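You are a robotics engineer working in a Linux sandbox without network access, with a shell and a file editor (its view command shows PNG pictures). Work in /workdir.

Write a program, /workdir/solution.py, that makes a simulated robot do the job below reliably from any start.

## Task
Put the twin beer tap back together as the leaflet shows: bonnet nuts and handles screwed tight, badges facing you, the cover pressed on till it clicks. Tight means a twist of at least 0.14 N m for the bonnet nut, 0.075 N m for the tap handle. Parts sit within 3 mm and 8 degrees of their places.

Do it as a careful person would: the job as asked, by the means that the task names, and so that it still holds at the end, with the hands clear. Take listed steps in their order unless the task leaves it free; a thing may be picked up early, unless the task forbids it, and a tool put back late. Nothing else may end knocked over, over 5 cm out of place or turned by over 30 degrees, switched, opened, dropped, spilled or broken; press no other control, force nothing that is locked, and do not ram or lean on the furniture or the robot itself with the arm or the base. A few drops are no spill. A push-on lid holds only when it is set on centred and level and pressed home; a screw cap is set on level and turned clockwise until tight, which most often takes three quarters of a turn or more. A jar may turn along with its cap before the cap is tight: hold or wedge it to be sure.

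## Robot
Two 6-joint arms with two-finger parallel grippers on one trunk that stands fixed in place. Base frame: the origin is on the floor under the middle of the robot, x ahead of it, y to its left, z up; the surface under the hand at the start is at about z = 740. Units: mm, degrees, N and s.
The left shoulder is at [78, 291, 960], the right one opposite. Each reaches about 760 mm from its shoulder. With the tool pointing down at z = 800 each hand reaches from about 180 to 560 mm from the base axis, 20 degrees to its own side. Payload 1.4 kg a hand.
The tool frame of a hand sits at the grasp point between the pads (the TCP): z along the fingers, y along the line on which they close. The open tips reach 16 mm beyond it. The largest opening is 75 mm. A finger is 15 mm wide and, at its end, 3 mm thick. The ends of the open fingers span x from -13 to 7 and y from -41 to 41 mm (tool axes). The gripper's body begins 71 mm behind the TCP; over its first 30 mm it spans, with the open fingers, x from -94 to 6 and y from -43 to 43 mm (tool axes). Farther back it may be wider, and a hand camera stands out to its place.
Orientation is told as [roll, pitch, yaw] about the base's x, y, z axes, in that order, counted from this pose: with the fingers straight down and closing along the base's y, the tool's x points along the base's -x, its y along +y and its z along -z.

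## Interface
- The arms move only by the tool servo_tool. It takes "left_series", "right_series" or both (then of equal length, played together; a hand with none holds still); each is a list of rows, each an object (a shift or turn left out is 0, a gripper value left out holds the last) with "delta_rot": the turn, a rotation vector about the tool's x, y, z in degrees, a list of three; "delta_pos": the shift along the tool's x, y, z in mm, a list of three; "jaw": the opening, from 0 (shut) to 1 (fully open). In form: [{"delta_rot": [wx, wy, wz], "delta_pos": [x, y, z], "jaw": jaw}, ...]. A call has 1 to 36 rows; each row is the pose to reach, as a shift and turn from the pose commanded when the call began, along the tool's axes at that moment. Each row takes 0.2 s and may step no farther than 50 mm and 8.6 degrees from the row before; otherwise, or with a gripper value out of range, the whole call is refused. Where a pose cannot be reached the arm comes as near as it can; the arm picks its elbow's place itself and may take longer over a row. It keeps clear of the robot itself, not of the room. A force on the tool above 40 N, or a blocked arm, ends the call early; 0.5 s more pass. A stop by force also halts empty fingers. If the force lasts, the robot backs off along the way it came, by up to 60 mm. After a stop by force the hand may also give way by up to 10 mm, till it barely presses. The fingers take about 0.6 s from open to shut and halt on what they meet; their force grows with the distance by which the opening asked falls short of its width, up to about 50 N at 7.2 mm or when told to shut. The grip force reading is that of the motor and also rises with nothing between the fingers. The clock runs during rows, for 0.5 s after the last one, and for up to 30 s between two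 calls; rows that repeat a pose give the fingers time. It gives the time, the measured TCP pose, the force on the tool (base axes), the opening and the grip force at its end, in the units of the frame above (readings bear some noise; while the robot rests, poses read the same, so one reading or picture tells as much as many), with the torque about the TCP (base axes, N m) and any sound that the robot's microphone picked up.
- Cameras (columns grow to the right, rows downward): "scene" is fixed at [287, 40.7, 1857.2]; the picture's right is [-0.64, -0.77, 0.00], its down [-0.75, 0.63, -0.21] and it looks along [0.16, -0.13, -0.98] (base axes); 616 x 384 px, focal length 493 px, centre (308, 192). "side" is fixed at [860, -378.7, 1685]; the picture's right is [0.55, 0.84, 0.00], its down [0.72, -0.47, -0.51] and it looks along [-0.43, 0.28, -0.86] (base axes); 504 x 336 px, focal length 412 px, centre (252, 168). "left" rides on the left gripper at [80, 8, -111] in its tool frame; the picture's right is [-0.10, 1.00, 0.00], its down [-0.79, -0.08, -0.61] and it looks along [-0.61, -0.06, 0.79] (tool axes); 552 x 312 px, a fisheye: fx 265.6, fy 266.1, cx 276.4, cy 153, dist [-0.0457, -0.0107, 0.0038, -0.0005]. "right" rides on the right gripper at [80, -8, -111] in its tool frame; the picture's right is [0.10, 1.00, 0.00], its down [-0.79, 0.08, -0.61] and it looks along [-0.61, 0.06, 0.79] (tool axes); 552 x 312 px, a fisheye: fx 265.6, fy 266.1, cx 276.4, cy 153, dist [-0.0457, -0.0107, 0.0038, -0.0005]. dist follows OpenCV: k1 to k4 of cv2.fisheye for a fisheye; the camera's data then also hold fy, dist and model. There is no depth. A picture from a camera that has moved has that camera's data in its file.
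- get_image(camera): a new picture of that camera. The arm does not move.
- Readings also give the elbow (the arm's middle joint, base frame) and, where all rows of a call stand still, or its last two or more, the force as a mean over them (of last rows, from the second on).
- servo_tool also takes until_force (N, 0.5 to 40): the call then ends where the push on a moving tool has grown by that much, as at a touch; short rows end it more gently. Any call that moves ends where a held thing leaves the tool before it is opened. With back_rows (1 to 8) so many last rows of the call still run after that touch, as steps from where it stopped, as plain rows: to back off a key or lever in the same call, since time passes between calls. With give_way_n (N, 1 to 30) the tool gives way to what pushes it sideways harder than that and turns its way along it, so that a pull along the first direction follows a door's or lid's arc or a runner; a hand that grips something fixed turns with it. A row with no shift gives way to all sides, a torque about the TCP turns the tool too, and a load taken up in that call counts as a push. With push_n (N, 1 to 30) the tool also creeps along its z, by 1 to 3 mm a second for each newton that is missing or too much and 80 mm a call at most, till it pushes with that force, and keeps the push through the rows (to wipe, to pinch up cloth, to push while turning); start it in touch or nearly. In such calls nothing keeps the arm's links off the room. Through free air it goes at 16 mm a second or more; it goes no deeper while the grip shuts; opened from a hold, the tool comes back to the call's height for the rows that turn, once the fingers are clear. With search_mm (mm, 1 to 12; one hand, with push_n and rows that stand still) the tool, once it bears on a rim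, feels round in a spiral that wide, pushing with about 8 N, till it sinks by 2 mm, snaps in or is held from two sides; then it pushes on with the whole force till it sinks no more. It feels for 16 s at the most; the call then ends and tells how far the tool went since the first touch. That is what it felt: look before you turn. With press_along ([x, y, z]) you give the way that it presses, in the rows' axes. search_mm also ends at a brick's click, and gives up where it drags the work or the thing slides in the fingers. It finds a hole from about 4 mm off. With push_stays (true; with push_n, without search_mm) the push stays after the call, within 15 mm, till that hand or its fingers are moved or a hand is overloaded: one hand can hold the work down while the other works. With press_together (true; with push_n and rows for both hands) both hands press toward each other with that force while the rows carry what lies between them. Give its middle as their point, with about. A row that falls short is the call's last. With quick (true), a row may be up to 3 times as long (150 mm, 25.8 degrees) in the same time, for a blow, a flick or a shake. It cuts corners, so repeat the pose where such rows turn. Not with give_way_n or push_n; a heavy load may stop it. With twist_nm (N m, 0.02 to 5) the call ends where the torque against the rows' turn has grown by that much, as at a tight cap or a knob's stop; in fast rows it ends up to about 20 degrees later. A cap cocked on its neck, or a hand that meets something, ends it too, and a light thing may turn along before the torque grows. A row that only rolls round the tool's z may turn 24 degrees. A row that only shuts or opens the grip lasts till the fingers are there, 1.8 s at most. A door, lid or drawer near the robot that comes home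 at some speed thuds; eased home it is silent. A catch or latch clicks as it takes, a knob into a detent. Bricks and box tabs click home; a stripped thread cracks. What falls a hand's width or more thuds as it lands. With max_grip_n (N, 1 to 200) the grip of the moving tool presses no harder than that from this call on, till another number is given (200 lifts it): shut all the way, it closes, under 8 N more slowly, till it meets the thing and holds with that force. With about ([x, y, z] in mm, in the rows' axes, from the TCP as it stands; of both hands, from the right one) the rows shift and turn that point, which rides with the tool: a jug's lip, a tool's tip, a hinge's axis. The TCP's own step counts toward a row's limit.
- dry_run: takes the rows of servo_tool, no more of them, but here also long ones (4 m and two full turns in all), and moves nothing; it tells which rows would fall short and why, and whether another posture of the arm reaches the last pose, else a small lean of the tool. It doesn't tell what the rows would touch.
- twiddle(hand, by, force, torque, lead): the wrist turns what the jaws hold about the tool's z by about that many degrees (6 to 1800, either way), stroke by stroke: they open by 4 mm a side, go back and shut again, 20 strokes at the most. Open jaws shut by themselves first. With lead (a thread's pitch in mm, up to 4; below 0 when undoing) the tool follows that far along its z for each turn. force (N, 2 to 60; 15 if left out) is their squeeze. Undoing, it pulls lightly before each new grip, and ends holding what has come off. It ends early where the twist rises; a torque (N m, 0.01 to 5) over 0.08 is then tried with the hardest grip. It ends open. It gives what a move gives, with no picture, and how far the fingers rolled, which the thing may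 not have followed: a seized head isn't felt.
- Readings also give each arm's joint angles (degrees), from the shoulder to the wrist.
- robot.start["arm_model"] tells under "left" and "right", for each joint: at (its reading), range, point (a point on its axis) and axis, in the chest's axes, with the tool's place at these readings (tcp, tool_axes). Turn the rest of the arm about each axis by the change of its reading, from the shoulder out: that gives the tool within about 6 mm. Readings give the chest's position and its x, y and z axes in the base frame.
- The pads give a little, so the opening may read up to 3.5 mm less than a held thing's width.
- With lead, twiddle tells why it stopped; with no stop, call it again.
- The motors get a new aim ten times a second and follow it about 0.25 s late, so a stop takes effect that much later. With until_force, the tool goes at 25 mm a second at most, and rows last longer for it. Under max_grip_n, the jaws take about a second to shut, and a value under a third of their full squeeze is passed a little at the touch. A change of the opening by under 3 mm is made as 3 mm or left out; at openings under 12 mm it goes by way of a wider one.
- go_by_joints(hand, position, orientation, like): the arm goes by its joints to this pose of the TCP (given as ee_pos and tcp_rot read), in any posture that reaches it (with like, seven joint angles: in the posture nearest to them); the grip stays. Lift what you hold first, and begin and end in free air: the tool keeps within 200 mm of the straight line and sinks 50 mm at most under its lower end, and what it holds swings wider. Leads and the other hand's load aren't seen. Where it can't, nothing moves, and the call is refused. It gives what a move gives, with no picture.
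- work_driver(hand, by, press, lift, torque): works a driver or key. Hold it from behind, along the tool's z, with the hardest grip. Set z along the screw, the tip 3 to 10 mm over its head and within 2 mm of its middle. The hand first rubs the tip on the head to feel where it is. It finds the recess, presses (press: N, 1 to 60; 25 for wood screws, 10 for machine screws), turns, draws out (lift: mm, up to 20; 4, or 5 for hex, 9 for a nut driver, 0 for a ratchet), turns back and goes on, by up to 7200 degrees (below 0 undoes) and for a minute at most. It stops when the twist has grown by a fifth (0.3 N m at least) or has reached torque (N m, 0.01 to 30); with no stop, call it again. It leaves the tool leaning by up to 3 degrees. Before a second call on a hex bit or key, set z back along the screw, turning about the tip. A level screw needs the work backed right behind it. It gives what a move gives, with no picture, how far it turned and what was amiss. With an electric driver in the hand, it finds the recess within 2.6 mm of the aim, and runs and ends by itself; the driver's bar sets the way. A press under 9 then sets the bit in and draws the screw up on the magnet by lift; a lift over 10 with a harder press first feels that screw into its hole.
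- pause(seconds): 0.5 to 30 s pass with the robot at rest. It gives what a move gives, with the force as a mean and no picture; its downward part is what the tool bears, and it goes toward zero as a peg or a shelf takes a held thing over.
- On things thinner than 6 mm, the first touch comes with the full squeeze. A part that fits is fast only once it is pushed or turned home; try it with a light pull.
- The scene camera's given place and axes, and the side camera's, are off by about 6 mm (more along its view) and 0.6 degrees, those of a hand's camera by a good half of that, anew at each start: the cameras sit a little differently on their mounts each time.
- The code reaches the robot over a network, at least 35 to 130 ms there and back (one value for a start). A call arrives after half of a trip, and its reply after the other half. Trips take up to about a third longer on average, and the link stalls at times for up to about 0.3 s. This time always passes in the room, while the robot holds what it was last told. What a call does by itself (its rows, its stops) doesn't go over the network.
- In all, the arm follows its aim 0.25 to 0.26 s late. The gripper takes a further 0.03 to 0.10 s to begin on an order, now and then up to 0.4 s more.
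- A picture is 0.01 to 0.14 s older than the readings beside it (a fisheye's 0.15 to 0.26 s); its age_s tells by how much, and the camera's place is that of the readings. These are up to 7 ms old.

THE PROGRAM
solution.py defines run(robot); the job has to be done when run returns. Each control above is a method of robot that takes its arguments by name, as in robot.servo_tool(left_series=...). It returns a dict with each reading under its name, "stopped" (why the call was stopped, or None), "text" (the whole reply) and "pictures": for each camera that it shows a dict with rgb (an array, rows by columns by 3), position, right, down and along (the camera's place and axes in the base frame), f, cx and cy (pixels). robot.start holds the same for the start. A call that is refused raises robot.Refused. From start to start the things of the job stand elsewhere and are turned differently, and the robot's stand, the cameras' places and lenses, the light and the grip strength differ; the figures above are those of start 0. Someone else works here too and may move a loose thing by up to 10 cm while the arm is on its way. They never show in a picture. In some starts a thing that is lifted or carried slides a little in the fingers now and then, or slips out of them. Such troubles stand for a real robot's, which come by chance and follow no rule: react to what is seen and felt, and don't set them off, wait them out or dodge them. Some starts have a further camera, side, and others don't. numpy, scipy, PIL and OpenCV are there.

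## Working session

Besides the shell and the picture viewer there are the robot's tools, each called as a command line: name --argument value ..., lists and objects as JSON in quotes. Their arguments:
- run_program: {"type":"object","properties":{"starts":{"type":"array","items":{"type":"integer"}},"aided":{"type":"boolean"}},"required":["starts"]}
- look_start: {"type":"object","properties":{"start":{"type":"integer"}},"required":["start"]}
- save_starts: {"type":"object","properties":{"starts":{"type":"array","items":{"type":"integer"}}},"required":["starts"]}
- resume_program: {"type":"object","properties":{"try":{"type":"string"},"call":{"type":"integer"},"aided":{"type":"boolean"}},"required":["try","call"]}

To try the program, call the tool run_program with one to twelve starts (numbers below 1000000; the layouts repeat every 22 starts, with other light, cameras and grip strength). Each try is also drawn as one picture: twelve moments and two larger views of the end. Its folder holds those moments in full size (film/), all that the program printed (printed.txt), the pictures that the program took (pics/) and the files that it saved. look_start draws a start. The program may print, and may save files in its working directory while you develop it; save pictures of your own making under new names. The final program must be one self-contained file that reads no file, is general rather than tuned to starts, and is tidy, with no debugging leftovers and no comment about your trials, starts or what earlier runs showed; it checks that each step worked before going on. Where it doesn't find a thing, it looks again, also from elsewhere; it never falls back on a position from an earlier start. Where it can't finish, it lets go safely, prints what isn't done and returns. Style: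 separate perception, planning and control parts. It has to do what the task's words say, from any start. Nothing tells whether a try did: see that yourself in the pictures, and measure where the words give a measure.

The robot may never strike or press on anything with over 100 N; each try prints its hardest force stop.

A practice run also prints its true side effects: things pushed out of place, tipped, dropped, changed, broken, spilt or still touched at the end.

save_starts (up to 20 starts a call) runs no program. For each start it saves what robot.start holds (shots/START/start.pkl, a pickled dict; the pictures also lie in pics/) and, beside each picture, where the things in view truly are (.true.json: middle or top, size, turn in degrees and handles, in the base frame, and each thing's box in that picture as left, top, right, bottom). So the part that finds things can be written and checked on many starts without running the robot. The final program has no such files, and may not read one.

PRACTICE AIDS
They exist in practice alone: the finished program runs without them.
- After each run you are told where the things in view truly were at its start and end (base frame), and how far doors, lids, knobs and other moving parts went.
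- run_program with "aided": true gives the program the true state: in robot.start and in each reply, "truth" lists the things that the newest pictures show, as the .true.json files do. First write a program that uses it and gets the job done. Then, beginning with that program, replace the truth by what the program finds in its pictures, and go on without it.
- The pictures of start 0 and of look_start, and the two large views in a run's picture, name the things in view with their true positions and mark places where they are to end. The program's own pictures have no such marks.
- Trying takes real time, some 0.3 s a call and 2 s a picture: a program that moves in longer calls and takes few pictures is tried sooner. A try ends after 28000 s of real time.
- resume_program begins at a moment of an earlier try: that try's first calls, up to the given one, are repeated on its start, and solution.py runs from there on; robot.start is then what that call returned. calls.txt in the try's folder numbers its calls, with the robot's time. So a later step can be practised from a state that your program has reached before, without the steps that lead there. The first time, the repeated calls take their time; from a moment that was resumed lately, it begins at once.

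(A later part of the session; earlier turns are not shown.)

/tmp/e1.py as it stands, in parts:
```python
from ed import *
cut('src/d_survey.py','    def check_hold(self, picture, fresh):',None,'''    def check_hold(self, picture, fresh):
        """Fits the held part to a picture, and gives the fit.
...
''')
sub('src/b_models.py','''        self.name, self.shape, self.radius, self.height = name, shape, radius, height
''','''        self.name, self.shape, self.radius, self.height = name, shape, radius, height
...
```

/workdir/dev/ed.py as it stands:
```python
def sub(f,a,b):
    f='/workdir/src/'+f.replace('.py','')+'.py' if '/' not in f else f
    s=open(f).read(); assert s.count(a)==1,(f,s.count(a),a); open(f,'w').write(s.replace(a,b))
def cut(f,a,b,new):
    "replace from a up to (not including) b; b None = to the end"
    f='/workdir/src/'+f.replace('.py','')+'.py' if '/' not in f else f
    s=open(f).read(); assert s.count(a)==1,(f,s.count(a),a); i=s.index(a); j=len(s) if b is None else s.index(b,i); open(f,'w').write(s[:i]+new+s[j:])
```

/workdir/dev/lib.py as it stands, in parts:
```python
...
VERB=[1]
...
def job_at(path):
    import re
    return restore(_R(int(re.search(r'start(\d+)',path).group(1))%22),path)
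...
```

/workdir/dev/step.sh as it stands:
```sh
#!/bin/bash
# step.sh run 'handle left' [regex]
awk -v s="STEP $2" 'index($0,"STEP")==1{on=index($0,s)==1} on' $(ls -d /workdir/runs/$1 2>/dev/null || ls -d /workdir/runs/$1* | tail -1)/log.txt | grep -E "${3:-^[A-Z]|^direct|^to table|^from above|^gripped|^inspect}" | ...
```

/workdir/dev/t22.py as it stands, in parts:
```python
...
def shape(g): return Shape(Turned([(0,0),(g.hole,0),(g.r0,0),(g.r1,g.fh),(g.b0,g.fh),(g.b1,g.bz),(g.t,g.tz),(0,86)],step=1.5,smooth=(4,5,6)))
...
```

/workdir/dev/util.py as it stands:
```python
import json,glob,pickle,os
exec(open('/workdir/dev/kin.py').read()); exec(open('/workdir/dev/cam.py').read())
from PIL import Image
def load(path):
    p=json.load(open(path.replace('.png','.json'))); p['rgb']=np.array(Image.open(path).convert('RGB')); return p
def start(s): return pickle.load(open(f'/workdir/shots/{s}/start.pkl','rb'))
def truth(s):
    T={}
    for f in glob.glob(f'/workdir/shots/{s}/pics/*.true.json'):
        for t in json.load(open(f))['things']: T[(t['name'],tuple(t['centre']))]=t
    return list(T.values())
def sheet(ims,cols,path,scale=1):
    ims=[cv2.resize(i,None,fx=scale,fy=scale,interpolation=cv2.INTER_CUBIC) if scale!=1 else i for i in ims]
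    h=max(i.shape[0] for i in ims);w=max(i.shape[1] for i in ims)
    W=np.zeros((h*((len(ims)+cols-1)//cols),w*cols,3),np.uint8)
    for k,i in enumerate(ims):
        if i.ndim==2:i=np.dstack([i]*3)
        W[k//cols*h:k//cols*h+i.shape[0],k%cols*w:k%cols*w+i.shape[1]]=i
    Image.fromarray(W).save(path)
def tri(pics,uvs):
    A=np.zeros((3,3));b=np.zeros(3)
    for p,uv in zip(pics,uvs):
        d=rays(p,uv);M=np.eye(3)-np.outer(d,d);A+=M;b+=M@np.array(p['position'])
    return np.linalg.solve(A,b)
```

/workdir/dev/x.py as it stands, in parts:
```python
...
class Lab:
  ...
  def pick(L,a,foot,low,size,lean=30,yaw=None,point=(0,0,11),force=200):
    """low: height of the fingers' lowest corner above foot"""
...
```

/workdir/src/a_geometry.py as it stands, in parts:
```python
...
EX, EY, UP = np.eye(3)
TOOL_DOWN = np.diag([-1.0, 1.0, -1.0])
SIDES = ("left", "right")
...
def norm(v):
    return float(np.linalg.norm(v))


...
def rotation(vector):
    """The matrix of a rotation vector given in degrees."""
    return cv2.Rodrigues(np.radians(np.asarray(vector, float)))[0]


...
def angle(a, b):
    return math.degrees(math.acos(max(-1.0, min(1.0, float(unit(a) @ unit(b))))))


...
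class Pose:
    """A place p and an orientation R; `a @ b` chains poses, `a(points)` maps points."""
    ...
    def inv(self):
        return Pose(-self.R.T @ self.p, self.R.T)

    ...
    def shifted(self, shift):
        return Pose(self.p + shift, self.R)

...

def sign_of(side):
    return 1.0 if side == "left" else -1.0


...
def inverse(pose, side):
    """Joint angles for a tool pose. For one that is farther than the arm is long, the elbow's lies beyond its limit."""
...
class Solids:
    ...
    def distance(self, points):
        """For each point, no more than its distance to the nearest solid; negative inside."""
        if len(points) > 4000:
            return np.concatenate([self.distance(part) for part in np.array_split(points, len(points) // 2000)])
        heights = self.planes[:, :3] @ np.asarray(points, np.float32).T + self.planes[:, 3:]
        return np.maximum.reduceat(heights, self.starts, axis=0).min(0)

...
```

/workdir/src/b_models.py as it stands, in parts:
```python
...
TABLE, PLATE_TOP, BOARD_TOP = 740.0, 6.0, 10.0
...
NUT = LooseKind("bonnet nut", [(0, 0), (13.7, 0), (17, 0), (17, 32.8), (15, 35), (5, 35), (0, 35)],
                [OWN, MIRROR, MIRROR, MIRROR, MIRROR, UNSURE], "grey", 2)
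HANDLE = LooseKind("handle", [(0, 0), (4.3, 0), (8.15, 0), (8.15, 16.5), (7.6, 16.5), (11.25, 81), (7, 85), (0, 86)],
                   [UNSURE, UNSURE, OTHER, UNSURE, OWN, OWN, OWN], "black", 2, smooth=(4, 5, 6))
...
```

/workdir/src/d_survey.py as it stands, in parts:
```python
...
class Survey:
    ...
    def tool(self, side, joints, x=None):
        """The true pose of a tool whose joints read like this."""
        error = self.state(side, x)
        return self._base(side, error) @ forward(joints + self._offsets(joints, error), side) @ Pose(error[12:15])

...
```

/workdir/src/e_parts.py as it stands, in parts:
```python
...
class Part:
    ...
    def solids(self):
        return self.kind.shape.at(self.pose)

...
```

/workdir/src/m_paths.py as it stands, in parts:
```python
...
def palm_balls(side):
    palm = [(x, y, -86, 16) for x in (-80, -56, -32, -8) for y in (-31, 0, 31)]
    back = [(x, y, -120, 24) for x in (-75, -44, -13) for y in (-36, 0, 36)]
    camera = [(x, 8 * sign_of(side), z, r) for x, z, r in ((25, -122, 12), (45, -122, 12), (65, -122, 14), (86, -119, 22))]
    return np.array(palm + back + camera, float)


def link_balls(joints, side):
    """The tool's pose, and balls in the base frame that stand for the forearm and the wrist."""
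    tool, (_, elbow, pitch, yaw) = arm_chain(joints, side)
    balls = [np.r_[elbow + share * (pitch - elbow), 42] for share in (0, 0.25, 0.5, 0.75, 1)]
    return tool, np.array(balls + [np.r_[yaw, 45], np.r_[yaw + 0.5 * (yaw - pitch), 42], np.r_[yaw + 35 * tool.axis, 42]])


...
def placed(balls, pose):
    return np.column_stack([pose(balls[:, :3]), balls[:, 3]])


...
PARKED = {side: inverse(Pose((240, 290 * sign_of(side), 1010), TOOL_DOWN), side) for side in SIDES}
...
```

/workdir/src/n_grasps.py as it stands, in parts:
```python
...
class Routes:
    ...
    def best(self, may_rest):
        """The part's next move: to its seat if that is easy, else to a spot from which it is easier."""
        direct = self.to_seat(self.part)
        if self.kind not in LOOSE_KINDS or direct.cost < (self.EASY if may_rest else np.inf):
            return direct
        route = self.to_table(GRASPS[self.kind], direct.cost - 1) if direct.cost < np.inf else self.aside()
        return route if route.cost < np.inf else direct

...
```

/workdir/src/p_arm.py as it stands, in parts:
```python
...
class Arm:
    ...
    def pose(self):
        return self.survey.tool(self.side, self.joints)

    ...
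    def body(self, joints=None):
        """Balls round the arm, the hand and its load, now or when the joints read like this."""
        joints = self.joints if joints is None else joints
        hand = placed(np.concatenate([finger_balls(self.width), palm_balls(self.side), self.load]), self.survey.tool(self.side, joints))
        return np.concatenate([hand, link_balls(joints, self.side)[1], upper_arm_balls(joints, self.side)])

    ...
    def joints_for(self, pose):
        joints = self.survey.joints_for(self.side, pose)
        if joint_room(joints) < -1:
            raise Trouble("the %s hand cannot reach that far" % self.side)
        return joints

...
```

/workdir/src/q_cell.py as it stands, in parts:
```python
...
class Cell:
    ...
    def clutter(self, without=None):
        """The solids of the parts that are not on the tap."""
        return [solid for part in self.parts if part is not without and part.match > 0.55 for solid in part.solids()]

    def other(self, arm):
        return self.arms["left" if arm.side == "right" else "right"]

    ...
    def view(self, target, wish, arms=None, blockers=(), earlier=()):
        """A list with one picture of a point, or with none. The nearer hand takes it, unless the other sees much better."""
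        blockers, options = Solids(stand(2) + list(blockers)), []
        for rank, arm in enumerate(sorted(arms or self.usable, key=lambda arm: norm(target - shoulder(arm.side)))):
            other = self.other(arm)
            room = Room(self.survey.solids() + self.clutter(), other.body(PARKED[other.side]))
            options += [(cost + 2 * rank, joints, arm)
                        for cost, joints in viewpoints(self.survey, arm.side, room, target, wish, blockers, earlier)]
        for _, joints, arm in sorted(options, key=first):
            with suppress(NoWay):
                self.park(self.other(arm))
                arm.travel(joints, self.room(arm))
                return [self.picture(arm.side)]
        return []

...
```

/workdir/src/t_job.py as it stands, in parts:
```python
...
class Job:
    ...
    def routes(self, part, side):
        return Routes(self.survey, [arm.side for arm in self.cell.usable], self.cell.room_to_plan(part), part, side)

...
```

```bash
cd /workdir && sed -i "s#'src/d_survey.py'#'d_survey'#; s#'src/b_models.py'#'b_models'#" /tmp/e1.py && dev/py /tmp/e1.py; cat src/m_paths.py src/n_grasps.py
```

```text
# ----------------------------------------------------------------------------
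# Planning: clearance and paths
# ----------------------------------------------------------------------------

@lru_cache(maxsize=64)
def finger_balls(width):
    """Balls (x, y, z, radius) in the tool frame that stand for the two fingers."""
    balls = []
    for z in (15.3, 11, 6, 0, -7, -15, -25, -36, -47):
        slope, back, thick = (np.interp(-z, -FINGER_LEVELS[:, 0], FINGER_LEVELS[:, k]) for k in (1, 2, 3))
        radius = min(thick / 2, 17.0 - z)
        for x in np.linspace(slope + radius, back - radius, 3 if z > 5 else 4):
            balls += [(x, s * (width / 2 + thick / 2), z, radius) for s in (1, -1)]
    balls += [(x, s * (width / 2 + y), -60, 11) for x in np.linspace(-87, 0, 6) for y in (6, 20) for s in (1, -1)]
    return np.array(balls)


def palm_balls(side):
    palm = [(x, y, -86, 16) for x in (-80, -56, -32, -8) for y in (-31, 0, 31)]
    back = [(x, y, -120, 24) for x in (-75, -44, -13) for y in (-36, 0, 36)]
    camera = [(x, 8 * sign_of(side), z, r) for x, z, r in ((25, -122, 12), (45, -122, 12), (65, -122, 14), (86, -119, 22))]
    return np.array(palm + back + camera, float)


def link_balls(joints, side):
    """The tool's pose, and balls in the base frame that stand for the forearm and the wrist."""
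    tool, (_, elbow, pitch, yaw) = arm_chain(joints, side)
    balls = [np.r_[elbow + share * (pitch - elbow), 42] for share in (0, 0.25, 0.5, 0.75, 1)]
    return tool, np.array(balls + [np.r_[yaw, 45], np.r_[yaw + 0.5 * (yaw - pitch), 42], np.r_[yaw + 35 * tool.axis, 42]])


def upper_arm_balls(joints, side):
    root, elbow = arm_chain(joints, side)[1][:2]
    return np.array([np.r_[root + share * (elbow - root), 40] for share in (0.3, 0.55, 0.8)])


def placed(balls, pose):
    return np.column_stack([pose(balls[:, :3]), balls[:, 3]])


class Room:
    """Everything that one hand has to keep clear of, and the (hand, tool pose) at which things went wrong before."""

    def __init__(self, solids, balls=np.zeros((0, 4)), setbacks=()):
        self.solids, self.balls, self.setbacks = Solids(list(solids) + stand(16)), balls, setbacks

    def gap(self, balls, table=True):
        """The least distance between these balls and anything in the room."""
        gaps = self.solids.distance(balls[:, :3])
        if table:
            gaps = np.minimum(gaps, balls[:, 2] - TABLE)
        if len(self.balls):
            between = np.linalg.norm(balls[:, None, :3] - self.balls[:, :3], axis=2) - self.balls[:, 3]
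            gaps = np.minimum(gaps, between.min(1))
        return float((gaps - balls[:, 3]).min())


PARKED = {side: inverse(Pose((240, 290 * sign_of(side), 1010), TOOL_DOWN), side) for side in SIDES}
JOINT_LEVERS = np.array([8.0, 8.0, 6.0, 5.0, 4.0, 2.5])


def joint_way(a, b):
    return norm((a - b) * JOINT_LEVERS)


def between(a, b, step):
    count = max(1, math.ceil(joint_way(a, b) / step))
    return [a + (b - a) * (k + 1) / count for k in range(count)]


def find_path(start, goal, gap_at, side, margin):
    """Joint-space corners from start to goal along which gap_at stays roomy; None if there is no such path."""
    ends = [(joints, gap_at(joints)) for joints in (start, goal)]

    def clear(joints):
        need = min([margin] + [gap - 2 + margin / 150 * joint_way(joints, end) for end, gap in ends])
        return gap_at(joints) >= need

    nodes, random = [start, goal], np.random.default_rng(0)
    for end in (start, goal):
        pose = forward(end, side)
        inward = unit((shoulder(side) - pose.p) * [1, 1, 0])
        nodes += [inverse(pose.shifted(UP * up + inward * back), side)
                  for up, back in ((40, 0), (90, 0), (150, 0), (60, 60), (120, 100), (200, 100), (0, 100))]
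    nodes += [start + random.uniform() * (goal - start) + random.normal(0, 1, 6) * [12, 20, 15, 20, 10, 10]
              - [0, 15, 0, 0, 0, 0] for _ in range(40)]
    nodes = nodes[:2] + [joints for joints in nodes[2:] if joint_room(joints) > 3 and clear(joints)]
    cost = np.array([[joint_way(a, b) + 30 for b in nodes] for a in nodes])
    checked = set()
    for _ in range(150):
        route, before = [1], dijkstra(cost, indices=0, return_predecessors=True)[1]
        while route[0] > 0:
            route.insert(0, before[route[0]])
        if route[0] < 0:
            return None
        for a, b in zip(route, route[1:]):
            if (a, b) not in checked and not all(map(clear, between(nodes[a], nodes[b], 20))):
                cost[a, b] = cost[b, a] = np.inf
                break
            checked.add((a, b))
        else:
            return [nodes[k] for k in route]
    return None


def rows_along(corners, side):
    """Poses of the tool along a path in joint space, as far apart as one row may go."""
    rows = [(forward(corners[0], side), corners[0])]
    for a, b in zip(corners, corners[1:]):
        steps = [(forward(joints, side), joints) for joints in between(a, b, 5)]
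        for step, (pose, joints) in zip(steps, steps[1:]):
            last, last_joints = rows[-1]
            if norm(pose.p - last.p) > 40 or norm(turn_of(pose.R @ last.R.T)) > 7.5 or np.abs(joints - last_joints).max() > 8:
                rows.append(step)
        rows.append(steps[-1])
    return [pose for pose, _ in rows[1:]]


def viewpoints(survey, side, room, target, wish, blockers, earlier):
    """A few (cost, joint readings) at which a hand's camera sees a point beyond the fingertips.

    The best are near the wished (turn, lean, distance), have no blockers in the way, and differ from the earlier pictures.
    """
    mount, bearing = survey.mounts[side], heading(target - shoulder(side))
    sight, points, rated = mount.R @ rx(14) @ UP, target + 3 * UP + 10 * circle(6), []
    for change in itertools.product(range(-120, 121, 20), range(-50, 41, 10), (0, 70, 160)):
        turn, lean, distance = np.add(wish, change)
        R = leaning(bearing + turn, lean)
        eye = target - distance * R @ sight
        joints = survey.joints_for(side, Pose(eye - R @ mount.p, R))
        if survey.joint_room(side, joints) >= 3 and joints[2] > 30:
            hidden = blockers.hide(points, eye).sum()
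            likeness = sum(max(0.0, 1 - angle(eye - target, picture.camera.p - target) / 25) for picture in earlier)
            cost = np.abs(change) @ [1 / 40, 1 / 20, 1 / 100] + 1.5 * hidden + 4 * likeness + max(0.0, angle(eye - target, UP) - 60) / 5
            rated += [(cost, joints)] * bool(hidden < 5)
    hand = np.concatenate([finger_balls(75), palm_balls(side)])
    roomy = ((cost, joints) for cost, joints in sorted(rated, key=first)
             if room.gap(np.concatenate([placed(hand, survey.tool(side, joints)), link_balls(joints, side)[1]])) >= 20)
    return list(itertools.islice(roomy, 3))


# ----------------------------------------------------------------------------
# Planning: grasps
# ----------------------------------------------------------------------------

TIP_PINCH, DEEP_PINCH = np.array([1.5, 0.0, 11.8]), np.array([-1.0, 0.0, 8.0])
SHUT_TIPS = np.array([(x, y, FINGER_TIP) for x in (-4, 6) for y in (-3.3, 3.3)])


class Grasp:
    """The tool's pose in a part's frame, the width that the fingers meet, and how much worse than the best it is.

    The part's points `centred` come to lie midway between the fingers as they close.
    """

    def __init__(self, height, R, width, cost=0.0, pinch=TIP_PINCH, centred=((0, 0, -10), (0, 0, 10))):
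        self.pose, self.width, self.cost = Pose((0, 0, height), R) @ Pose(-pinch), width, cost
        self.centred = np.array(centred) + UP * height


def grasps_of(kind, step=10):
    leans = np.arange(-130.0, 131, step)
    if kind is HANDLE:
        return [Grasp(height, leaning(0, lean), width, cost)
                for height, width, cost in ((11, 17, 0.0), (32, 18, 0.6), (50, 20.5, 0.9)) for lean in leans if abs(lean) > 45]
    if kind is LEVER:
        return [Grasp(52, leaning(spin, lean), 8, lean / 60, DEEP_PINCH) for spin in range(0, 180, 10) for lean in range(0, 71, 10)]
    if kind is BADGE:
        rims = [Grasp(42, rx(roll) @ leaning(0, lean), 50, abs(roll) / 90 + abs(lean) / 90, DEEP_PINCH, (4 * EX, -4 * EX))
                for roll in range(-60, 61, 10) for lean in range(-10, 91, 10)]
        faces = [Grasp(42, rx(roll) @ leaning(spin, 0), 8, 0.6 + abs(roll) / 120, DEEP_PINCH, (9 * EY, -9 * EY, 9 * UP))
                 for roll in range(-90, 91, 10) for spin in (90, -90)]
        return rims + faces
    height, pinch = {COVER: (9.3, TIP_PINCH), SEAT_RING: (11, TIP_PINCH), FRICTION_RING: (8.3, TIP_PINCH), NUT: (21, DEEP_PINCH)}[kind]
    return [Grasp(height, leaning(0, lean), 2 * kind.radius, abs(lean) / 60, pinch) for lean in leans]


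def spare_grasps_of(kind):
    """More grasps, good enough to move a part to a better spot: closer together, and also by its two ends."""
    if kind is HANDLE:
        return [Grasp(height, leaning(0, lean), 2 * kind.radius_at(height), abs(height - 50) / 60)
                for height in range(10, 80, 8) for lean in range(-145, 146, 5) if abs(lean) > 30]
    ends = [Grasp(kind.height / 2, rx(turn) @ TOOL_DOWN, kind.height, 0.0, TIP_PINCH + 0.4 * kind.radius * UP, 10 * circle(3))
            for turn in (90, -90)]
    return ends + grasps_of(kind, 5)


def symmetries_of(kind, flips, step):
    """The changes of a part's pose that leave it as it is."""
    spins = [Pose(R=rz(spin)) for spin in range(0, 360, 360 if kind is BADGE else 180 if kind is LEVER else step)]
    return spins + [Pose((0, 0, kind.height), rx(180)) @ spin for spin in spins if kind.either_way and flips]


GRASPS = {kind: grasps_of(kind) for kind in LOOSE_KINDS + (LEVER, BADGE)}
HAND_CORNERS = np.array([(86, 0, -119), (-85, 45, -80), (-85, -45, -80), (0, 50, -75), (0, -50, -75), (-CRANK, 0, -HAND)])


def line_through(legs):
    """Some offsets along a way, closer together at its start."""
    shares = (0, 0.15, 0.35, 0.6, 1) if len(legs) == 1 else (0.5, 1)
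    return [start + share * (end - start) for start, end in zip([0 * UP] + legs, legs) for share in shares]


class WaysOut:
    """The ways, each a list of offsets, on which a part can leave its place: straight up, or sideways first."""

    SHIFTS = np.concatenate([circle(12) * length for length in (20, 45, 80)])

    def __init__(self, part, room, rise, lying):
        self.part, self.room, self.rise, self.lying, self.known = part, room, rise, lying, {}

    def gap(self, offset):
        return self.room.solids.distance(self.part.surface + offset).min()

    def free(self, legs):
        key = np.round(legs).tobytes()
            need = min(self.gap(3 * UP), 2.0) - 0.5
            self.known[key] = self.gap(legs[-1]) > 5 and all(self.gap(offset) > need for offset in line_through(legs) if offset[2] > 3)

    def toward(self, back, access):
        """Some ways with their costs, the best first. The last resort is the way by which the fingers came."""
        if not self.lying or self.free([self.rise * UP]):
            yield [self.rise * UP], 0.0
        if self.lying:
            if self.free([access]):
                yield [access], 0.5
            shifts = self.SHIFTS[np.argsort(np.linalg.norm(self.SHIFTS, axis=1) / 40 - 3 * unit(self.SHIFTS) @ back)]
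            ways = ([lift * UP, shift + (lift + 0.1 * norm(shift)) * UP, shift + self.rise * UP] for shift in shifts for lift in (4, 12))
            yield from ((legs, 1.0) for legs in itertools.islice(filter(self.free, ways), 5))
            yield [access], 6.0


class Hold:
    """A hand at a part: the tool's pose, its way in with open fingers, its way out with the part, and how awkward it all is."""

    def __init__(self, side, grasp, tool, access, opening, legs, cost):
        self.side, self.grasp, self.tool, self.access, self.opening = side, grasp, tool, access, opening
        self.legs, self.rise, self.cost = legs, legs[-1][2], cost


class Reach:
    """Rates the poses of one hand in a room."""

    def __init__(self, survey, side, room):
        self.survey, self.side, self.room, self.palm = survey, side, room, palm_balls(side)

    def posture(self, tool):
        """How awkward the arm is with the tool like this, leaving the fingers aside; infinite if it cannot be."""
        joints = self.survey.joints_for(self.side, tool)
        margin = self.survey.joint_room(self.side, joints)
        if margin < 4:
            return np.inf
        gap = self.room.gap(np.concatenate([placed(self.palm, tool), link_balls(joints, self.side)[1]]))
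        if gap < 6:
            return np.inf
        setbacks = sum(side == self.side and norm(tool.p - other.p) < 30 and (tool.R * other.R).sum() > 2.93
                       for side, other in self.room.setbacks)
        return 5 / margin + 6 / gap + ((joints[4] - 90) / 70) ** 2 + (joints[5] / 130) ** 2 + 0.7 * setbacks ** 2

    def finger_gap(self, tool, opening):
        return self.room.gap(placed(finger_balls(opening), tool))

    def along(self, tool, legs, opening):
        """How awkward the arm gets when the tool goes by these offsets; infinite if something is in the way."""
        line = [tool.shifted(offset) for offset in line_through(legs)]
        if any(self.finger_gap(pose, opening + 2) < 0.8 for pose in line):
            return np.inf
        return max(self.posture(line[-1]), self.posture(line[-2]))

    def blind(self, grasp, tool, offset):
        """Whether something stands between the hand's camera, this far from the grasp, and the foot of the part."""
        eye, foot = tool((80, 8 * sign_of(self.side), -111)) + offset, (tool @ grasp.pose.inv).p
        return self.room.solids.hide([foot + 45 * unit(eye - foot)], eye, shrink=-9.0)[0]

    def way_in(self, grasp, tool, length, slanting):
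        """The offset from which open fingers come to a grasp without brushing the part, their opening, and the cost."""
        ways = [UP] + [unit(lift * UP - tool.axis) for lift in (0.4, 0.0) if slanting and tool.axis[2] < -0.2]
        for extra, way in zip((0.0, 0.5, 0.8), ways):
            sidelong = way @ tool.R[:, 1] if grasp.width else 0.0
            access = length * unit(way - sidelong * tool.R[:, 1] - abs(sidelong) * tool.axis)
            for opening, price in ((grasp.width + 14, 0.0), (grasp.width + 6, 1.0)) if grasp.width else ((0, 0.0),):
                cost = self.along(tool, [access], opening)
                if cost < np.inf:
                    return access, opening, cost, extra + price + 2 * self.blind(grasp, tool, 0.35 * access)
        return None

    def hold(self, grasp, tool, ways, tilt=0.0):
        """The best Hold with this grasp, with room to tilt the part by so much; None if there is none."""
        cost = self.posture(tool)
        if tilt:
            cost = max(cost, self.posture(tool.shifted(10 * UP).turned(rotation(-1.3 * tilt * tool.R[:, 1]))))
        way_in = cost < np.inf and self.way_in(grasp, tool, ways.rise, ways.lying)
        if not way_in:
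            return None
        access, opening, cost_in, extra = way_in
        for legs, price in ways.toward(-tool.axis, access) if grasp.width else [([access], 0.0)]:
            cost_out = cost_in if norm(legs[0] - access) < 2 else self.along(tool, legs, grasp.width)
            if cost_out < np.inf:
                return Hold(self.side, grasp, tool, access, opening, legs, max(cost, cost_in, cost_out) + extra + price)
        return None

    def holds(self, part, grasps, rise, lying, tilt=0.0, step=10):
        """For each of the grasps that works on this part, lying or to be placed, the best Hold."""
        frames, found = [part.pose @ symmetry for symmetry in symmetries_of(part.kind, lying, step)], {}
        places, turns = np.array([frame.p for frame in frames]), np.array([frame.R for frame in frames])
        ways = WaysOut(part, self.room, rise, lying and not part.guided)
        for grasp in grasps:
            corners = places[:, None] + grasp.pose(HAND_CORNERS) @ turns.transpose(0, 2, 1)
            wrist = np.linalg.norm(corners[:, -1] - shoulder(self.side), axis=1)
            likely = np.flatnonzero((corners[..., 2].min(1) > TABLE + 22) & (wrist < 605))
            rated = sorted((self.posture(frames[k] @ grasp.pose), k) for k in likely)
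            options = (self.hold(grasp, frames[k] @ grasp.pose, ways, tilt) for cost, k in rated if cost < np.inf)
            options = list(itertools.islice(filter(None, options), 4))
            if options:
                found[grasp] = min(options, key=cost_of)
        return found

    def leeway(self, tool):
        """By how much the arm, with its fingers shut, keeps within all its limits; negative if it does not."""
        joints = self.survey.joints_for(self.side, tool)
        gap = self.room.gap(np.concatenate([placed(self.palm, tool), link_balls(joints, self.side)[1]]))
        return min(gap - 6, 2 * (self.survey.joint_room(self.side, joints) - 4), 2 * (self.finger_gap(tool, 2) - 1))

    def touches(self, part):
        """Holds with the shut fingertips on top of a part, the best ones first."""
        kind, random = part.kind, np.random.default_rng(0)
        top = 1 / max(abs(part.pose.axis[2]) / (kind.height / 2), norm(part.pose.axis[:2]) / kind.radius_at(kind.height / 2))

        flat = 0.4 * kind.radius * (abs(part.pose.axis[2]) > 0.95)

        def grasp_with(turn, lean, roll, x, y):
            R = leaning(heading(part.middle - shoulder(self.side)) + turn, lean) @ rz(roll)
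            lowness, spot = np.exp(-SHUT_TIPS @ R[2] / 1.5), np.r_[flat * np.sin(np.radians([x, y])), top]
            return Grasp(kind.height / 2, part.pose.R.T @ R, 0, pinch=lowness @ SHUT_TIPS / lowness.sum() - spot @ R)

        tries, rated = random.uniform([-90, -10, -160, -90, -90], [90, 75, 160, 90, 90], (1500, 5)), []
        for spread in (12, 6, 3, 0):
            rated += [(self.leeway(part.pose @ grasp_with(*angles).pose), angles) for angles in tries]
            rated.sort(key=first, reverse=True)
            tries = np.repeat([angles for _, angles in rated[:30]], 10, 0) + random.normal(0, spread, (300, 5)) * [1, 1, 1, 4, 4]
        grasps, ways = [grasp_with(*angles) for leeway, angles in rated[::4] if leeway > 0], WaysOut(part, self.room, 45, True)
        holds = list(filter(None, (self.hold(grasp, part.pose @ grasp.pose, ways) for grasp in grasps)))
        for hold in holds:
            hold.cost += 8 / max(self.finger_gap(hold.tool.shifted(-2 * UP), 2), 0.5)
        return sorted(holds, key=cost_of)

    def from_above(self, place, pinch, width, sweep):
        """The cost and pose of the best tool that has its point `pinch` at a place and can turn to and fro about it."""
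        options = [(np.inf, None)]
        for lean, turn in itertools.product(range(0, 61, 5), range(-60, 61, 15)):
            tool = Pose(place, leaning(heading(place - shoulder(self.side)) + turn, lean)) @ Pose(-pinch)
            poses = [tool.turned(rz(a), place) for a in np.linspace(sweep / 2, -sweep / 2, 5 if sweep else 1)]
            cost = lean / 40
            for pose in poses + [poses[0].shifted(45 * UP)]:
                if cost < min(options, key=first)[0]:
                    cost = max(cost, lean / 40 + self.posture(pose)) if self.finger_gap(pose, width) > 0.8 else np.inf
            options.append((cost, tool))
        return min(options, key=first)


# ----------------------------------------------------------------------------
# Planning: routes of a part
# ----------------------------------------------------------------------------

class Route:
    """One move of a part, from one Hold to another. It is to "fit", to "rest" on the table, or to "drag" there."""

    def __init__(self, cost=np.inf, pick=None, place=None, purpose="fit"):
        self.cost, self.pick, self.place, self.purpose = cost, pick, place, purpose


def cost_of(option):
    return option.cost


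def cheapest(routes):
    return min(routes, key=cost_of, default=Route())


def pairs(picks, places, purpose):
    """The routes with those grasps that work at both ends."""
    return [Route(pick.cost + places[grasp].cost + grasp.cost * (purpose == "fit"), pick, places[grasp], purpose)
            for grasp, pick in picks.items() if grasp in places]


class Routes:
    """The ways to bring one part to its seat."""

    EASY, DEAD_END = 3.0, 12.0

    def __init__(self, survey, sides, room, part, side):
        self.survey, self.room, self.part, self.kind = survey, room, part, part.kind
        self.reaches = [Reach(survey, hand, room) for hand in sides]
        seat, rise = Part(part.kind, survey.pose("tap") @ seat_of(part.kind, side)), ENTRY_HEIGHTS[part.kind] - SEAT_HEIGHTS[part.kind]
        self.lift = max(45, rise + 15) if part.guided else 45
        self.fitting = [reach.holds(seat, GRASPS[part.kind], rise + 15, False, ENTRY_TILTS.get(part.kind, 0.0))
                        for reach in self.reaches]

    def best(self, may_rest):
        """The part's next move: to its seat if that is easy, else to a spot from which it is easier."""
        direct = self.to_seat(self.part)
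        if self.kind not in LOOSE_KINDS or direct.cost < (self.EASY if may_rest else np.inf):
            return direct
        route = self.to_table(GRASPS[self.kind], direct.cost - 1) if direct.cost < np.inf else self.aside()
        return route if route.cost < np.inf else direct

    def aside(self):
        """The best route, by whatever means, to a better spot on the table."""
        route = self.to_table(GRASPS[self.kind], np.inf)
        if route.cost == np.inf:
            route = self.to_table(spare_grasps_of(self.kind), np.inf, step=5)
        return route if route.cost < np.inf else self.by_dragging()

    def to_seat(self, part):
        return cheapest(route for reach, places in zip(self.reaches, self.fitting)
                        for route in pairs(reach.holds(part, places, self.lift, True), places, "fit"))

    def to_table(self, grasps, limit, step=10):
        """The best route to a free spot, and an attitude, from which the way to the seat costs less than `limit`."""
        routes = []
        for reach in self.reaches:
            picks = reach.holds(self.part, grasps, self.lift, True, step=step).values()
            picks = {pick.grasp: pick for pick in sorted(picks, key=lambda pick: pick.cost + pick.grasp.cost * (step < 10))[:30]}
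            for rank, spot in enumerate(free_spots(self.survey, self.room, self.kind, reach.side, 3) if picks else ()):
                for rest in rest_choices(self.part, spot):
                    route = cheapest(pairs(picks, reach.holds(rest, picks, 35, False), "rest"))
                    routes.append((route.cost + 0.3 * rank, route, rest))
        best = Route()
        for cost, route, rest in sorted(routes, key=first):
            if cost + 0.8 < best.cost:
                onward = min(self.to_seat(rest).cost, self.DEAD_END)
                route.cost = cost + 1.5 * onward if onward < limit else np.inf
                best = cheapest([best, route])
        return best

    def by_dragging(self):
        """The best route on which the fingertips drag the part to where it can be grasped, or else toward the hand."""
        part, routes = self.part, []
        surface = part.surface + 1.5 * UP
        touches = [reach.touches(part)[:80] for reach in self.reaches]
        for shift in np.concatenate([circle(12) * length for length in (40, 75, 110)]):
            shares = np.linspace(0.2, 1, 8)
            if min(self.room.solids.distance(surface + share * shift).min() for share in shares) < 0:
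                continue
            floor = self.survey.ground(np.array([part.middle, part.middle + shift]))
            end = Part(self.kind, part.pose.shifted(shift + (floor[1] - floor[0]) * UP))
            grasped = min((hold.cost for reach in self.reaches for hold in reach.holds(end, GRASPS[self.kind], 45, True).values()),
                          default=self.DEAD_END + min(norm(end.middle - shoulder(reach.side)) for reach in self.reaches) / 50)
            for reach, picks in zip(self.reaches, touches):
                for pick in picks:
                    place = reach.hold(pick.grasp, end.pose @ pick.grasp.pose, WaysOut(end, self.room, 45, True))
                    line = (pick.tool.toward(place.tool, share) for share in shares[::2]) if place else ()
                    if place and all(reach.posture(tool) < np.inf and reach.finger_gap(tool, 2) > 0.8 for tool in line):
                        routes.append(Route(max(pick.cost, place.cost) + grasped + norm(shift) / 100, pick, place, "drag"))
                        break
        return cheapest(routes)


def free_spots(survey, room, kind, hand, count=4):
    """Points on the bare table, with room round them, where this hand works at ease."""
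    points = survey.bare[survey.bare[:, 0] > 265]
    gaps = room.solids.distance(points + 3 * UP) - kind.height / 2
    offsets = points[:, :2] - shoulder(hand)[:2]
    costs = np.abs(np.linalg.norm(offsets, axis=1) - 370) / 100 + np.abs(points[:, 1]) / 600 + 60 / np.maximum(gaps, 1)
    costs[gaps < 25] = np.inf
    spots = []
    while len(spots) < count and costs.min(initial=np.inf) < np.inf:
        spots.append(points[np.argmin(costs)])
        costs[np.linalg.norm(points - spots[-1], axis=1) < 70] = np.inf
    return spots


def rest_choices(part, spot):
    """The part standing at a spot, lying there in any direction, or, if it is so now, upside down."""
    kind = part.kind
    lying = [Part(kind, Pose(spot + kind.radius * UP - R[:, 2] * kind.height / 2, R)) for R in frames_along(circle(12))]
    standing = Part(kind, Pose(spot))
    return [standing] * (kind is not HANDLE) + lying * (kind is not COVER) + [standing.flipped()] * (part.tilt > 135)
```

```bash
cd /workdir && sed -n '/^def arm_chain/,/^def inverse/p;/^LIMITS/p;/^def leaning/,/^$/p' src/a_geometry.py; grep -n "LIMITS\|LOW\|HIGH" src/a_geometry.py | head; cat > /tmp/a.py <<'EOF'
from lib import *
VERB[0]=0
def gaps(a,b): return (np.linalg.norm(a[:,None,:3]-b[:,:3],axis=2)-b[:,3]-a[:,3:])
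for path,kind,side,at in (('066_start24/cp_5.pkl',NUT,'right',(-204,-303)),('066_start25/cp_3.pkl',HANDLE,'right',(-231,-255)),('065_start43/cp_6.pkl',NUT,'left',(-257,414))):
    J=job_at(path); C=J.cell; S=C.survey
    part=min((p for p in C.parts if p.kind is kind),key=lambda p:norm(S.pose('tap').inv(p.middle)[:2]-at))
    print(path,J.steps[0][0].name,part.middle,part.tilt,PARKED['left'])
    for hand in SIDES:
        C.usable=[C.arms[hand]]
        r=J.routes(part,side).best(False)
        if r.cost<np.inf:
            arm=C.arms[hand]; o=C.other(arm)
            for t in (r.pick.tool.shifted(r.pick.access),r.pick.tool):
                g=gaps(arm.body(arm.joints_for(t)),o.body(PARKED[o.side])); i,j=np.unravel_index(g.argmin(),g.shape)
                print(hand,r.cost,t.p,g.min(),i-g.shape[0],j-g.shape[1])
EOF
dev/py /tmp/a.py
```

```text
def leaning(yaw, lean):
    """Tool orientation that faces `yaw` and leans forward by `lean` from straight down."""
    return rz(yaw) @ ry(-lean) @ TOOL_DOWN

def arm_chain(q, side):
    """The tool's pose and the points shoulder, elbow, wrist pitch, wrist yaw at joint angles q."""
    s = sign_of(side)
    H = rz(-s * q[0])
    pitch = q[1] + q[2] + q[3]
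    points = [shoulder(side) + 20.0 * H[:, 0]]
    for length, a in ((UPPER_ARM, q[1]), (FOREARM, q[1] + q[2] - FOREARM_BEND), (WRIST, pitch)):
        points.append(points[-1] + length * (math.sin(math.radians(a)) * H[:, 0] + math.cos(math.radians(a)) * UP))
    R = H @ ry(pitch - 180) @ rx(s * (q[4] - 90)) @ TOOL_DOWN @ rz(-s * q[5])
    return Pose(points[-1] + HAND * R[:, 2] + CRANK * R[:, 0], R), np.array(points)


def forward(q, side):
    return arm_chain(q, side)[0]


def inverse(pose, side):
122:JOINT_LOW = np.array([-148.0, -88.0, 20.0, -88.0, 2.0, -118.0])
123:JOINT_HIGH = np.array([173.0, 118.0, 175.0, 88.0, 178.0, 118.0])
177:    return float(min((q - JOINT_LOW).min(), (JOINT_HIGH - q).min()))
066_start24/cp_5.pkl bonnet nut [ 319.37 -312.7   762.4 ] 19.779454414218193 [  2.56 -10.08 106.94  83.14  90.     2.56]
left 1.2357197463337029 [ 303.05 -302.08  813.65] -19.072001377380207 -6 -126
left 1.2357197463337029 [ 315.75 -306.34  770.68] 15.906218609013138 -7 -126
right 1.5301447483074355 [ 307.7  -299.03  815.98] 413.54811263572884 -7 -49
right 1.5301447483074355 [ 316.28 -310.5   773.32] 428.74463201022985 -7 -49
066_start25/cp_3.pkl handle [ 285.42 -254.29  754.74] 87.000000000006 [  2.56 -10.08 106.94  83.14  90.     2.56]
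left 1.892644712244445 [ 296.32 -237.97  806.97] 59.184112563221746 -24 -108
left 1.892644712244445 [ 289.43 -253.12  765.16] 80.48975702523182 -24 -126
right 0.7538325022626904 [ 267.09 -234.36  808.91] 418.9405336452067 -12 -41
right 0.7538325022626904 [ 267.09 -234.36  763.91] 432.7927709493458 -12 -41
065_start43/cp_6.pkl bonnet nut [282.1  302.08 757.5 ] 0.00011459665254114654 [  2.56 -10.08 106.94  83.14  90.     2.56]
left 1.5930124653022177 [280.26 305.27 813.18] 463.61364989908606 -57 -46
left 1.5930124653022177 [280.26 305.27 768.18] 481.0110442232439 -57 -46
right 1.314620485138783 [281.07 296.27 811.49] -11.239115086253193 -6 -125
right 1.314620485138783 [281.07 296.27 766.49] 25.531737044091997 -6 -125
```

```bash
cd /workdir && cat > /tmp/a.py <<'EOF'
from lib import *
VERB[0]=0
def gaps(a,b): return (np.linalg.norm(a[:,None,:3]-b[:,:3],axis=2)-b[:,3]-a[:,3:])
for path,kind,side,at,hand,stops in (('066_start24/cp_5.pkl',NUT,'right',(-204,-303),'left',[((359.7,-243.3,858),(-.1,2.7,7.8))]),('066_start25/cp_3.pkl',HANDLE,'right',(-231,-255),'left',[((325,-251.9,823),(3.4,-.3,1.7))]),('065_start43/cp_6.pkl',NUT,'left',(-257,414),'right',[((347.6,217.7,854.5),(-5.3,2.3,-10.8)),((321.7,252.4,825.4),(-2.5,1.8,-1.6))])):
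    J=job_at(path); C=J.cell; S=C.survey
    part=min((p for p in C.parts if p.kind is kind),key=lambda p:norm(S.pose('tap').inv(p.middle)[:2]-at))
    C.usable=[C.arms[hand]]
    r=J.routes(part,side).best(False); arm=C.arms[hand]; o=C.other(arm)
    for p,w in stops:
        t=Pose(p,rotation(np.array(w))@r.pick.tool.R)
        a,b=arm.body(arm.joints_for(t)),o.body(PARKED[o.side]); g=gaps(a,b); i,j=np.unravel_index(g.argmin(),g.shape)
        print(hand,t.p,angle(t.axis,-UP),g.min(),i-g.shape[0],j-g.shape[1],a[i],b[j])
print(b[:,:3].min(0),b[:,:3].max(0)); print(b[-11:])
EOF
dev/py /tmp/a.py; grep -h -o "row [0-9]*: the arm would [a-z ]*" runs/06[3-6]*/log.txt | cut -d: -f2 | sort | uniq -c;  grep -c "out of reach" runs/06[56]*/log.txt | tr '\n' ' '
```

```text
left [ 359.7 -243.3  858. ] 43.803209838313435 4.207929024142793 -6 -68 [ 297.5  -188.35 1017.41   45.  ] [ 288.99 -234.72 1055.07   11.13]
left [ 325.  -251.9  823. ] 34.94460268154849 45.96447584041525 -7 -58 [ 317.28 -139.55 1044.2    42.  ] [ 320.42 -235.88 1066.65   11.  ]
right [347.6 217.7 854.5] 34.29587990719638 28.018824470267333 -6 -57 [ 320.77  164.86 1020.47   45.  ] [ 327.56  230.91 1071.96   11.  ]
right [321.7 252.4 825.4] 37.225996106662066 22.786581642514932 -22 -119 [286.99 246.45 967.11  24.  ] [249.7  250.56 998.35   2.03]
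[ 33.82 230.91 993.65] [ 327.89  346.2  1250.2 ]
[[  33.82  301.17 1219.93   42.  ]
 [  96.37  298.38 1227.49   42.  ]
 [ 158.91  295.58 1235.06   42.  ]
 [ 221.46  292.79 1242.63   42.  ]
 [ 284.    290.   1250.2    42.  ]
 [ 284.    290.   1176.4    45.  ]
 [ 284.    290.   1139.5    42.  ]
 [ 284.    290.   1141.4    42.  ]
 [  66.13  299.73 1037.98   40.  ]
 [  54.59  300.24 1102.96   40.  ]
 [  43.05  300.76 1167.94   40.  ]]
     32  the arm would meet the other arm
runs/065_start22/log.txt:0 runs/065_start26/log.txt:0 runs/065_start28/log.txt:0 runs/065_start30/log.txt:0 runs/065_start33/log.txt:0 runs/065_start35/log.txt:0 runs/065_start40/log.txt:0 runs/065_start43/log.txt:24 runs/066_start23/log.txt:0 runs/066_start24/log.txt:4 runs/066_start25/log.txt:4 runs/066_start27/log.txt:0 runs/066_start29/log.txt:0 runs/066_start31/log.txt:0 runs/066_start32/log.txt:0 runs/066_start34/log.txt:0 
```

```bash
cd /workdir && cat > /tmp/e2.py <<'EOF'
from ed import *
sub('m_paths','''class Room:
''','''def arms_gap(balls, others):
    """The room between balls of one arm and of the other, less that which the robot itself keeps between them."""
    return (np.linalg.norm(balls[:, None, :3] - others[:, :3], axis=2) - others[:, 3] - balls[:, 3:]).min(initial=np.inf) - 45


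@lru_cache
def parked_balls(side):
    tool, links = link_balls(PARKED[side], side)
    return np.concatenate([links, placed(np.concatenate([palm_balls(side), finger_balls(75)[::5]]), tool)])


class Room:
''')
cut('m_paths','    def gap(self, balls, table=True):','PARKED = ','''    def gap(self, balls):
        """The least distance between these balls and anything in the room."""
        gap = (np.minimum(self.solids.distance(balls[:, :3]), balls[:, 2] - TABLE) - balls[:, 3]).min()
        return min(gap, arms_gap(balls, self.balls)) if len(self.balls) else gap


''')
sub('m_paths','.min(initial=np.inf) - 45','.min() - 45')
sub('m_paths','''PARKED = {side: inverse(Pose((240, 290 * sign_of(side), 1010), TOOL_DOWN), side) for side in SIDES}
JOINT_LEVERS = np.array([8.0, 8.0, 6.0, 5.0, 4.0, 2.5])


''','')
sub('m_paths','''@lru_cache(maxsize=64)
def finger_balls''','''PARKED = {side: inverse(Pose((240, 290 * sign_of(side), 1010), TOOL_DOWN), side) for side in SIDES}
JOINT_LEVERS = np.array([8.0, 8.0, 6.0, 5.0, 4.0, 2.5])


@lru_cache(maxsize=64)
def finger_balls''')
sub('n_grasps','''        self.survey, self.side, self.room, self.palm = survey, side, room, palm_balls(side)
''','''        self.survey, self.side, self.room, self.palm = survey, side, room, palm_balls(side)

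    def arm_gap(self, tool, joints):
        """The room round the arm and the palm, with the other arm parked."""
        balls = np.concatenate([placed(self.palm, tool), link_balls(joints, self.side)[1]])
        return min(self.room.gap(balls), arms_gap(balls, parked_balls(opposite(self.side))))
''')
sub('n_grasps','''        gap = self.room.gap(np.concatenate([placed(self.palm, tool), link_balls(joints, self.side)[1]]))
        if gap < 6:''','''        gap = self.arm_gap(tool, joints)
        if gap < 6:''')
sub('n_grasps','''        gap = self.room.gap(np.concatenate([placed(self.palm, tool), link_balls(joints, self.side)[1]]))
        return min(gap - 6, 2 *''','''        return min(self.arm_gap(tool, joints) - 6, 2 *''')
sub('q_cell','''self.arms["left" if arm.side == "right" else "right"]''','self.arms[opposite(arm.side)]')
sub('q_cell','''            other = self.other(arm)
            room = Room(self.survey.solids() + self.clutter(), other.body(PARKED[other.side]))
''','''            room = Room(self.survey.solids() + self.clutter(), parked_balls(opposite(arm.side)))
''')
sub('a_geometry','def sign_of(side):','''def opposite(side):
    return "left" if side == "right" else "right"


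def sign_of(side):''')
EOF
dev/py /tmp/e2.py; grep -n "table=\|\.body(" src/*.py; dev/step.sh 066_start29 'friction ring' '^(T |TROUBLE|Route|inspect|gripped|STEP)' 140 | grep -v " H " | cut -c1-120; dev/step.sh 066_start34 'seat ring left' '^(T |TROUBLE|Route|gripped|  send)' 170 | grep -B7 "met some"
```

```text
src/q_cell.py:26:        return Room(self.survey.solids() + self.clutter(), self.other(arm).body())
src/q_cell.py:48:                picture.cover_balls(self.arms[side].body())
src/s_fasten.py:42:        room = Room(survey.solids() + cell.clutter() + self.kind.shape.at(survey.pose("part")), cell.other(self.arm).body())
STEP friction ring left
inspect friction ring [715.7,2.25,744.23] 0.25 0.84
Route fric drag 28.76 ('left',59,59) [134.0,167.0,4.0] 0
T 44 - fit 0.85 off [40.5,-0.9,0.1] tilt 1 F [-8,3,1] true 0.0 t0 e-t [0,-5,0]
T 45 - fit 0.85 off [40.5,-1.0,0.1] tilt 1 F [-7,3,2] true 0.0 t0 e-t [0,-5,0]
inspect friction ring [672.51,8.62,744.21] 0.35 0.87
Route fric rest 2.93 ('right',45,45) [91.0,173.0,4.0] 0
T 46 - fit 0.85 off [385.2,15.7,-0.1] tilt 0 F [-7,-5,0] true 0.0 t0 e-t [-2,1,0]
T 47 - fit 0.81 off [385.6,16.4,-0.1] tilt 0 F [8,4,-2] true 0.0 t0 e-t [-2,2,0]
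gripped 0.0 20.6
TROUBLE friction ring left the fingers missed the friction ring
inspect friction ring [615.32,-362.25,744.27] 0.84 0.88
Route fric fit 1.03 ('right',21,20) [36.0,-198.0,4.0] 1
T 48 - fit 0.84 off [111.5,-267.9,-113.9] tilt 1 F [-5,0,-1] true -113.8 t0 e-t [-2,-4,0]
T 49 - fit 0.85 off [111.5,-267.6,-113.8] tilt 1 F [2,0,1] true -113.8 t0 e-t [-2,-4,0]
gripped 19.6 20.6
T 57 - fit 0.73 off [0.5,-0.1,1.4] tilt 2 F [0,1,-4] true 0.2 t0 e-t [-1,-4,1]
STEP friction ring right
inspect friction ring [678.09,7.0,744.25] 0.2 0.87
Route fric rest 4.38 ('right',45,45) [96.0,171.0,4.0] 0
T 58 - fit 0.84 off [392.1,8.9,-0.2] tilt 1 F [8,5,-2] true 0.0 t0 e-t [-2,-5,0]
T 59 - fit 0.79 off [392.5,9.0,-0.5] tilt 1 F [-9,-4,2] true 0.0 t0 e-t [-1,-4,0]
gripped 0.0 20.6
TROUBLE friction ring right the fingers missed the friction ring
inspect friction ring [684.25,6.1,744.25] 0.44 0.87
Route fric drag 4.01 ('left',52,52) [102.0,171.0,4.0] 0
T 60 - fit 0.85 off [0.3,-111.3,0.0] tilt 1 F [1,-1,-2] true 0.0 t0 e-t [-1,-5,0]
T 61 - fit 0.85 off [0.2,-111.5,0.1] tilt 1 F [-4,2,2] true 0.0 t0 e-t [-1,-5,0]
inspect friction ring [678.56,117.74,744.32] 0.25 0.57
inspect friction ring [679.6,13.6,750.3] 90.0 0.0
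inspect friction ring [678.65,117.66,744.3] 0.48 0.56
inspect handle [625.13,108.16,750.34] 87.61 0.8
Route hand rest 1.95 ('left',29,30) [43.0,272.0,10.0] 88
T 62 - fit 0.77 off [382.1,158.7,-2.7] tilt 88 F [9,-3,0] true -19.2 t87 e-t [1,-3,-1]
T 63 - fit 0.77 off [382.1,158.5,-2.6] tilt 88 F [-6,2,1] true -19.2 t87 e-t [1,-4,-1]
gripped 20.2 20.5
inspect friction ring [678.96,117.74,744.27] 0.54 0.89
Route fric rest 2.72 ('left',40,40) [96.0,282.0,4.0] 1
T 67 - fit 0.85 off [332.9,44.7,-0.0] tilt 1 F [2,0,1] true 0.0 t0 e-t [0,-5,0]
T 68 - fit 0.85 off [332.8,44.6,0.1] tilt 1 F [0,0,2] true 0.0 t0 e-t [0,-5,0]
gripped 19.6 20.6
inspect friction ring [346.09,74.13,744.25] 0.58 0.88
Route fric fit 0.71 ('right',9,10) [-236.0,236.0,4.0] 1
T 72 - fit 0.85 off [-161.6,306.5,-113.9] tilt 1 F [4,3,-2] true -113.8 t0 e-t [0,-2,0]
T 73 - fit 0.83 off [-161.6,306.3,-113.9] tilt 0 F [-1,0,2] true -113.8 t0 e-t [0,-2,0]
gripped 19.2 20.6
T 80 - fit 0.69 off [0.6,-0.6,1.1] tilt 2 F [-3,-1,-2] true 0.2 t0 e-t [-2,-3,1]
  send l 2 to [492.2,-87.8,851.1] err [-3.9,3.3,-6.1] [1.0,1.6,-0.2] F [-4.0,3.4,3.2] T [0.1,0.15,-0.02] w 16.3 57.4  
  send l 2 to [492.2,-87.8,851.3] err [-5.0,4.0,-7.5] [1.3,2.0,-0.3] F [-3.7,3.1,2.7] T [0.11,0.18,-0.05] w 16.3 57.1  
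T 17 H fit 0.60 off [-0.8,0.3,1.1] tilt 4 F [-4,3,3] true -0.2 t9 e-t [-9,-3,0]
  send l 2 to [491.6,-88.2,855.6] err [-5.3,3.0,-11.4] [1.4,2.3,-0.1] F [-0.4,1.4,-2.2] T [-0.01,0.03,-0.04] w 16.3 57.0  
  send l 2 to [496.6,-90.9,866.6] err [-2.3,0.8,-5.1] [0.5,1.1,-0.2] F [1.7,-2.6,-2.3] T [0.04,0.08,-0.02] w 16.3 57.1  
  send l 2 to [496.6,-91.1,866.8] err [-1.0,-0.4,-1.7] [-0.1,0.3,-0.2] F [-0.7,0.2,-1.3] T [-0.07,0.04,0.01] w 16.3 57.0  
  send l 2 to [500.0,-94.5,873.2] err [-0.6,-0.2,0.4] [0.0,-0.0,-0.0] F [-4.2,4.4,0.5] T [-0.1,-0.06,0.07] w 16.3 56.6  
TROUBLE seat ring left the left hand met something
```

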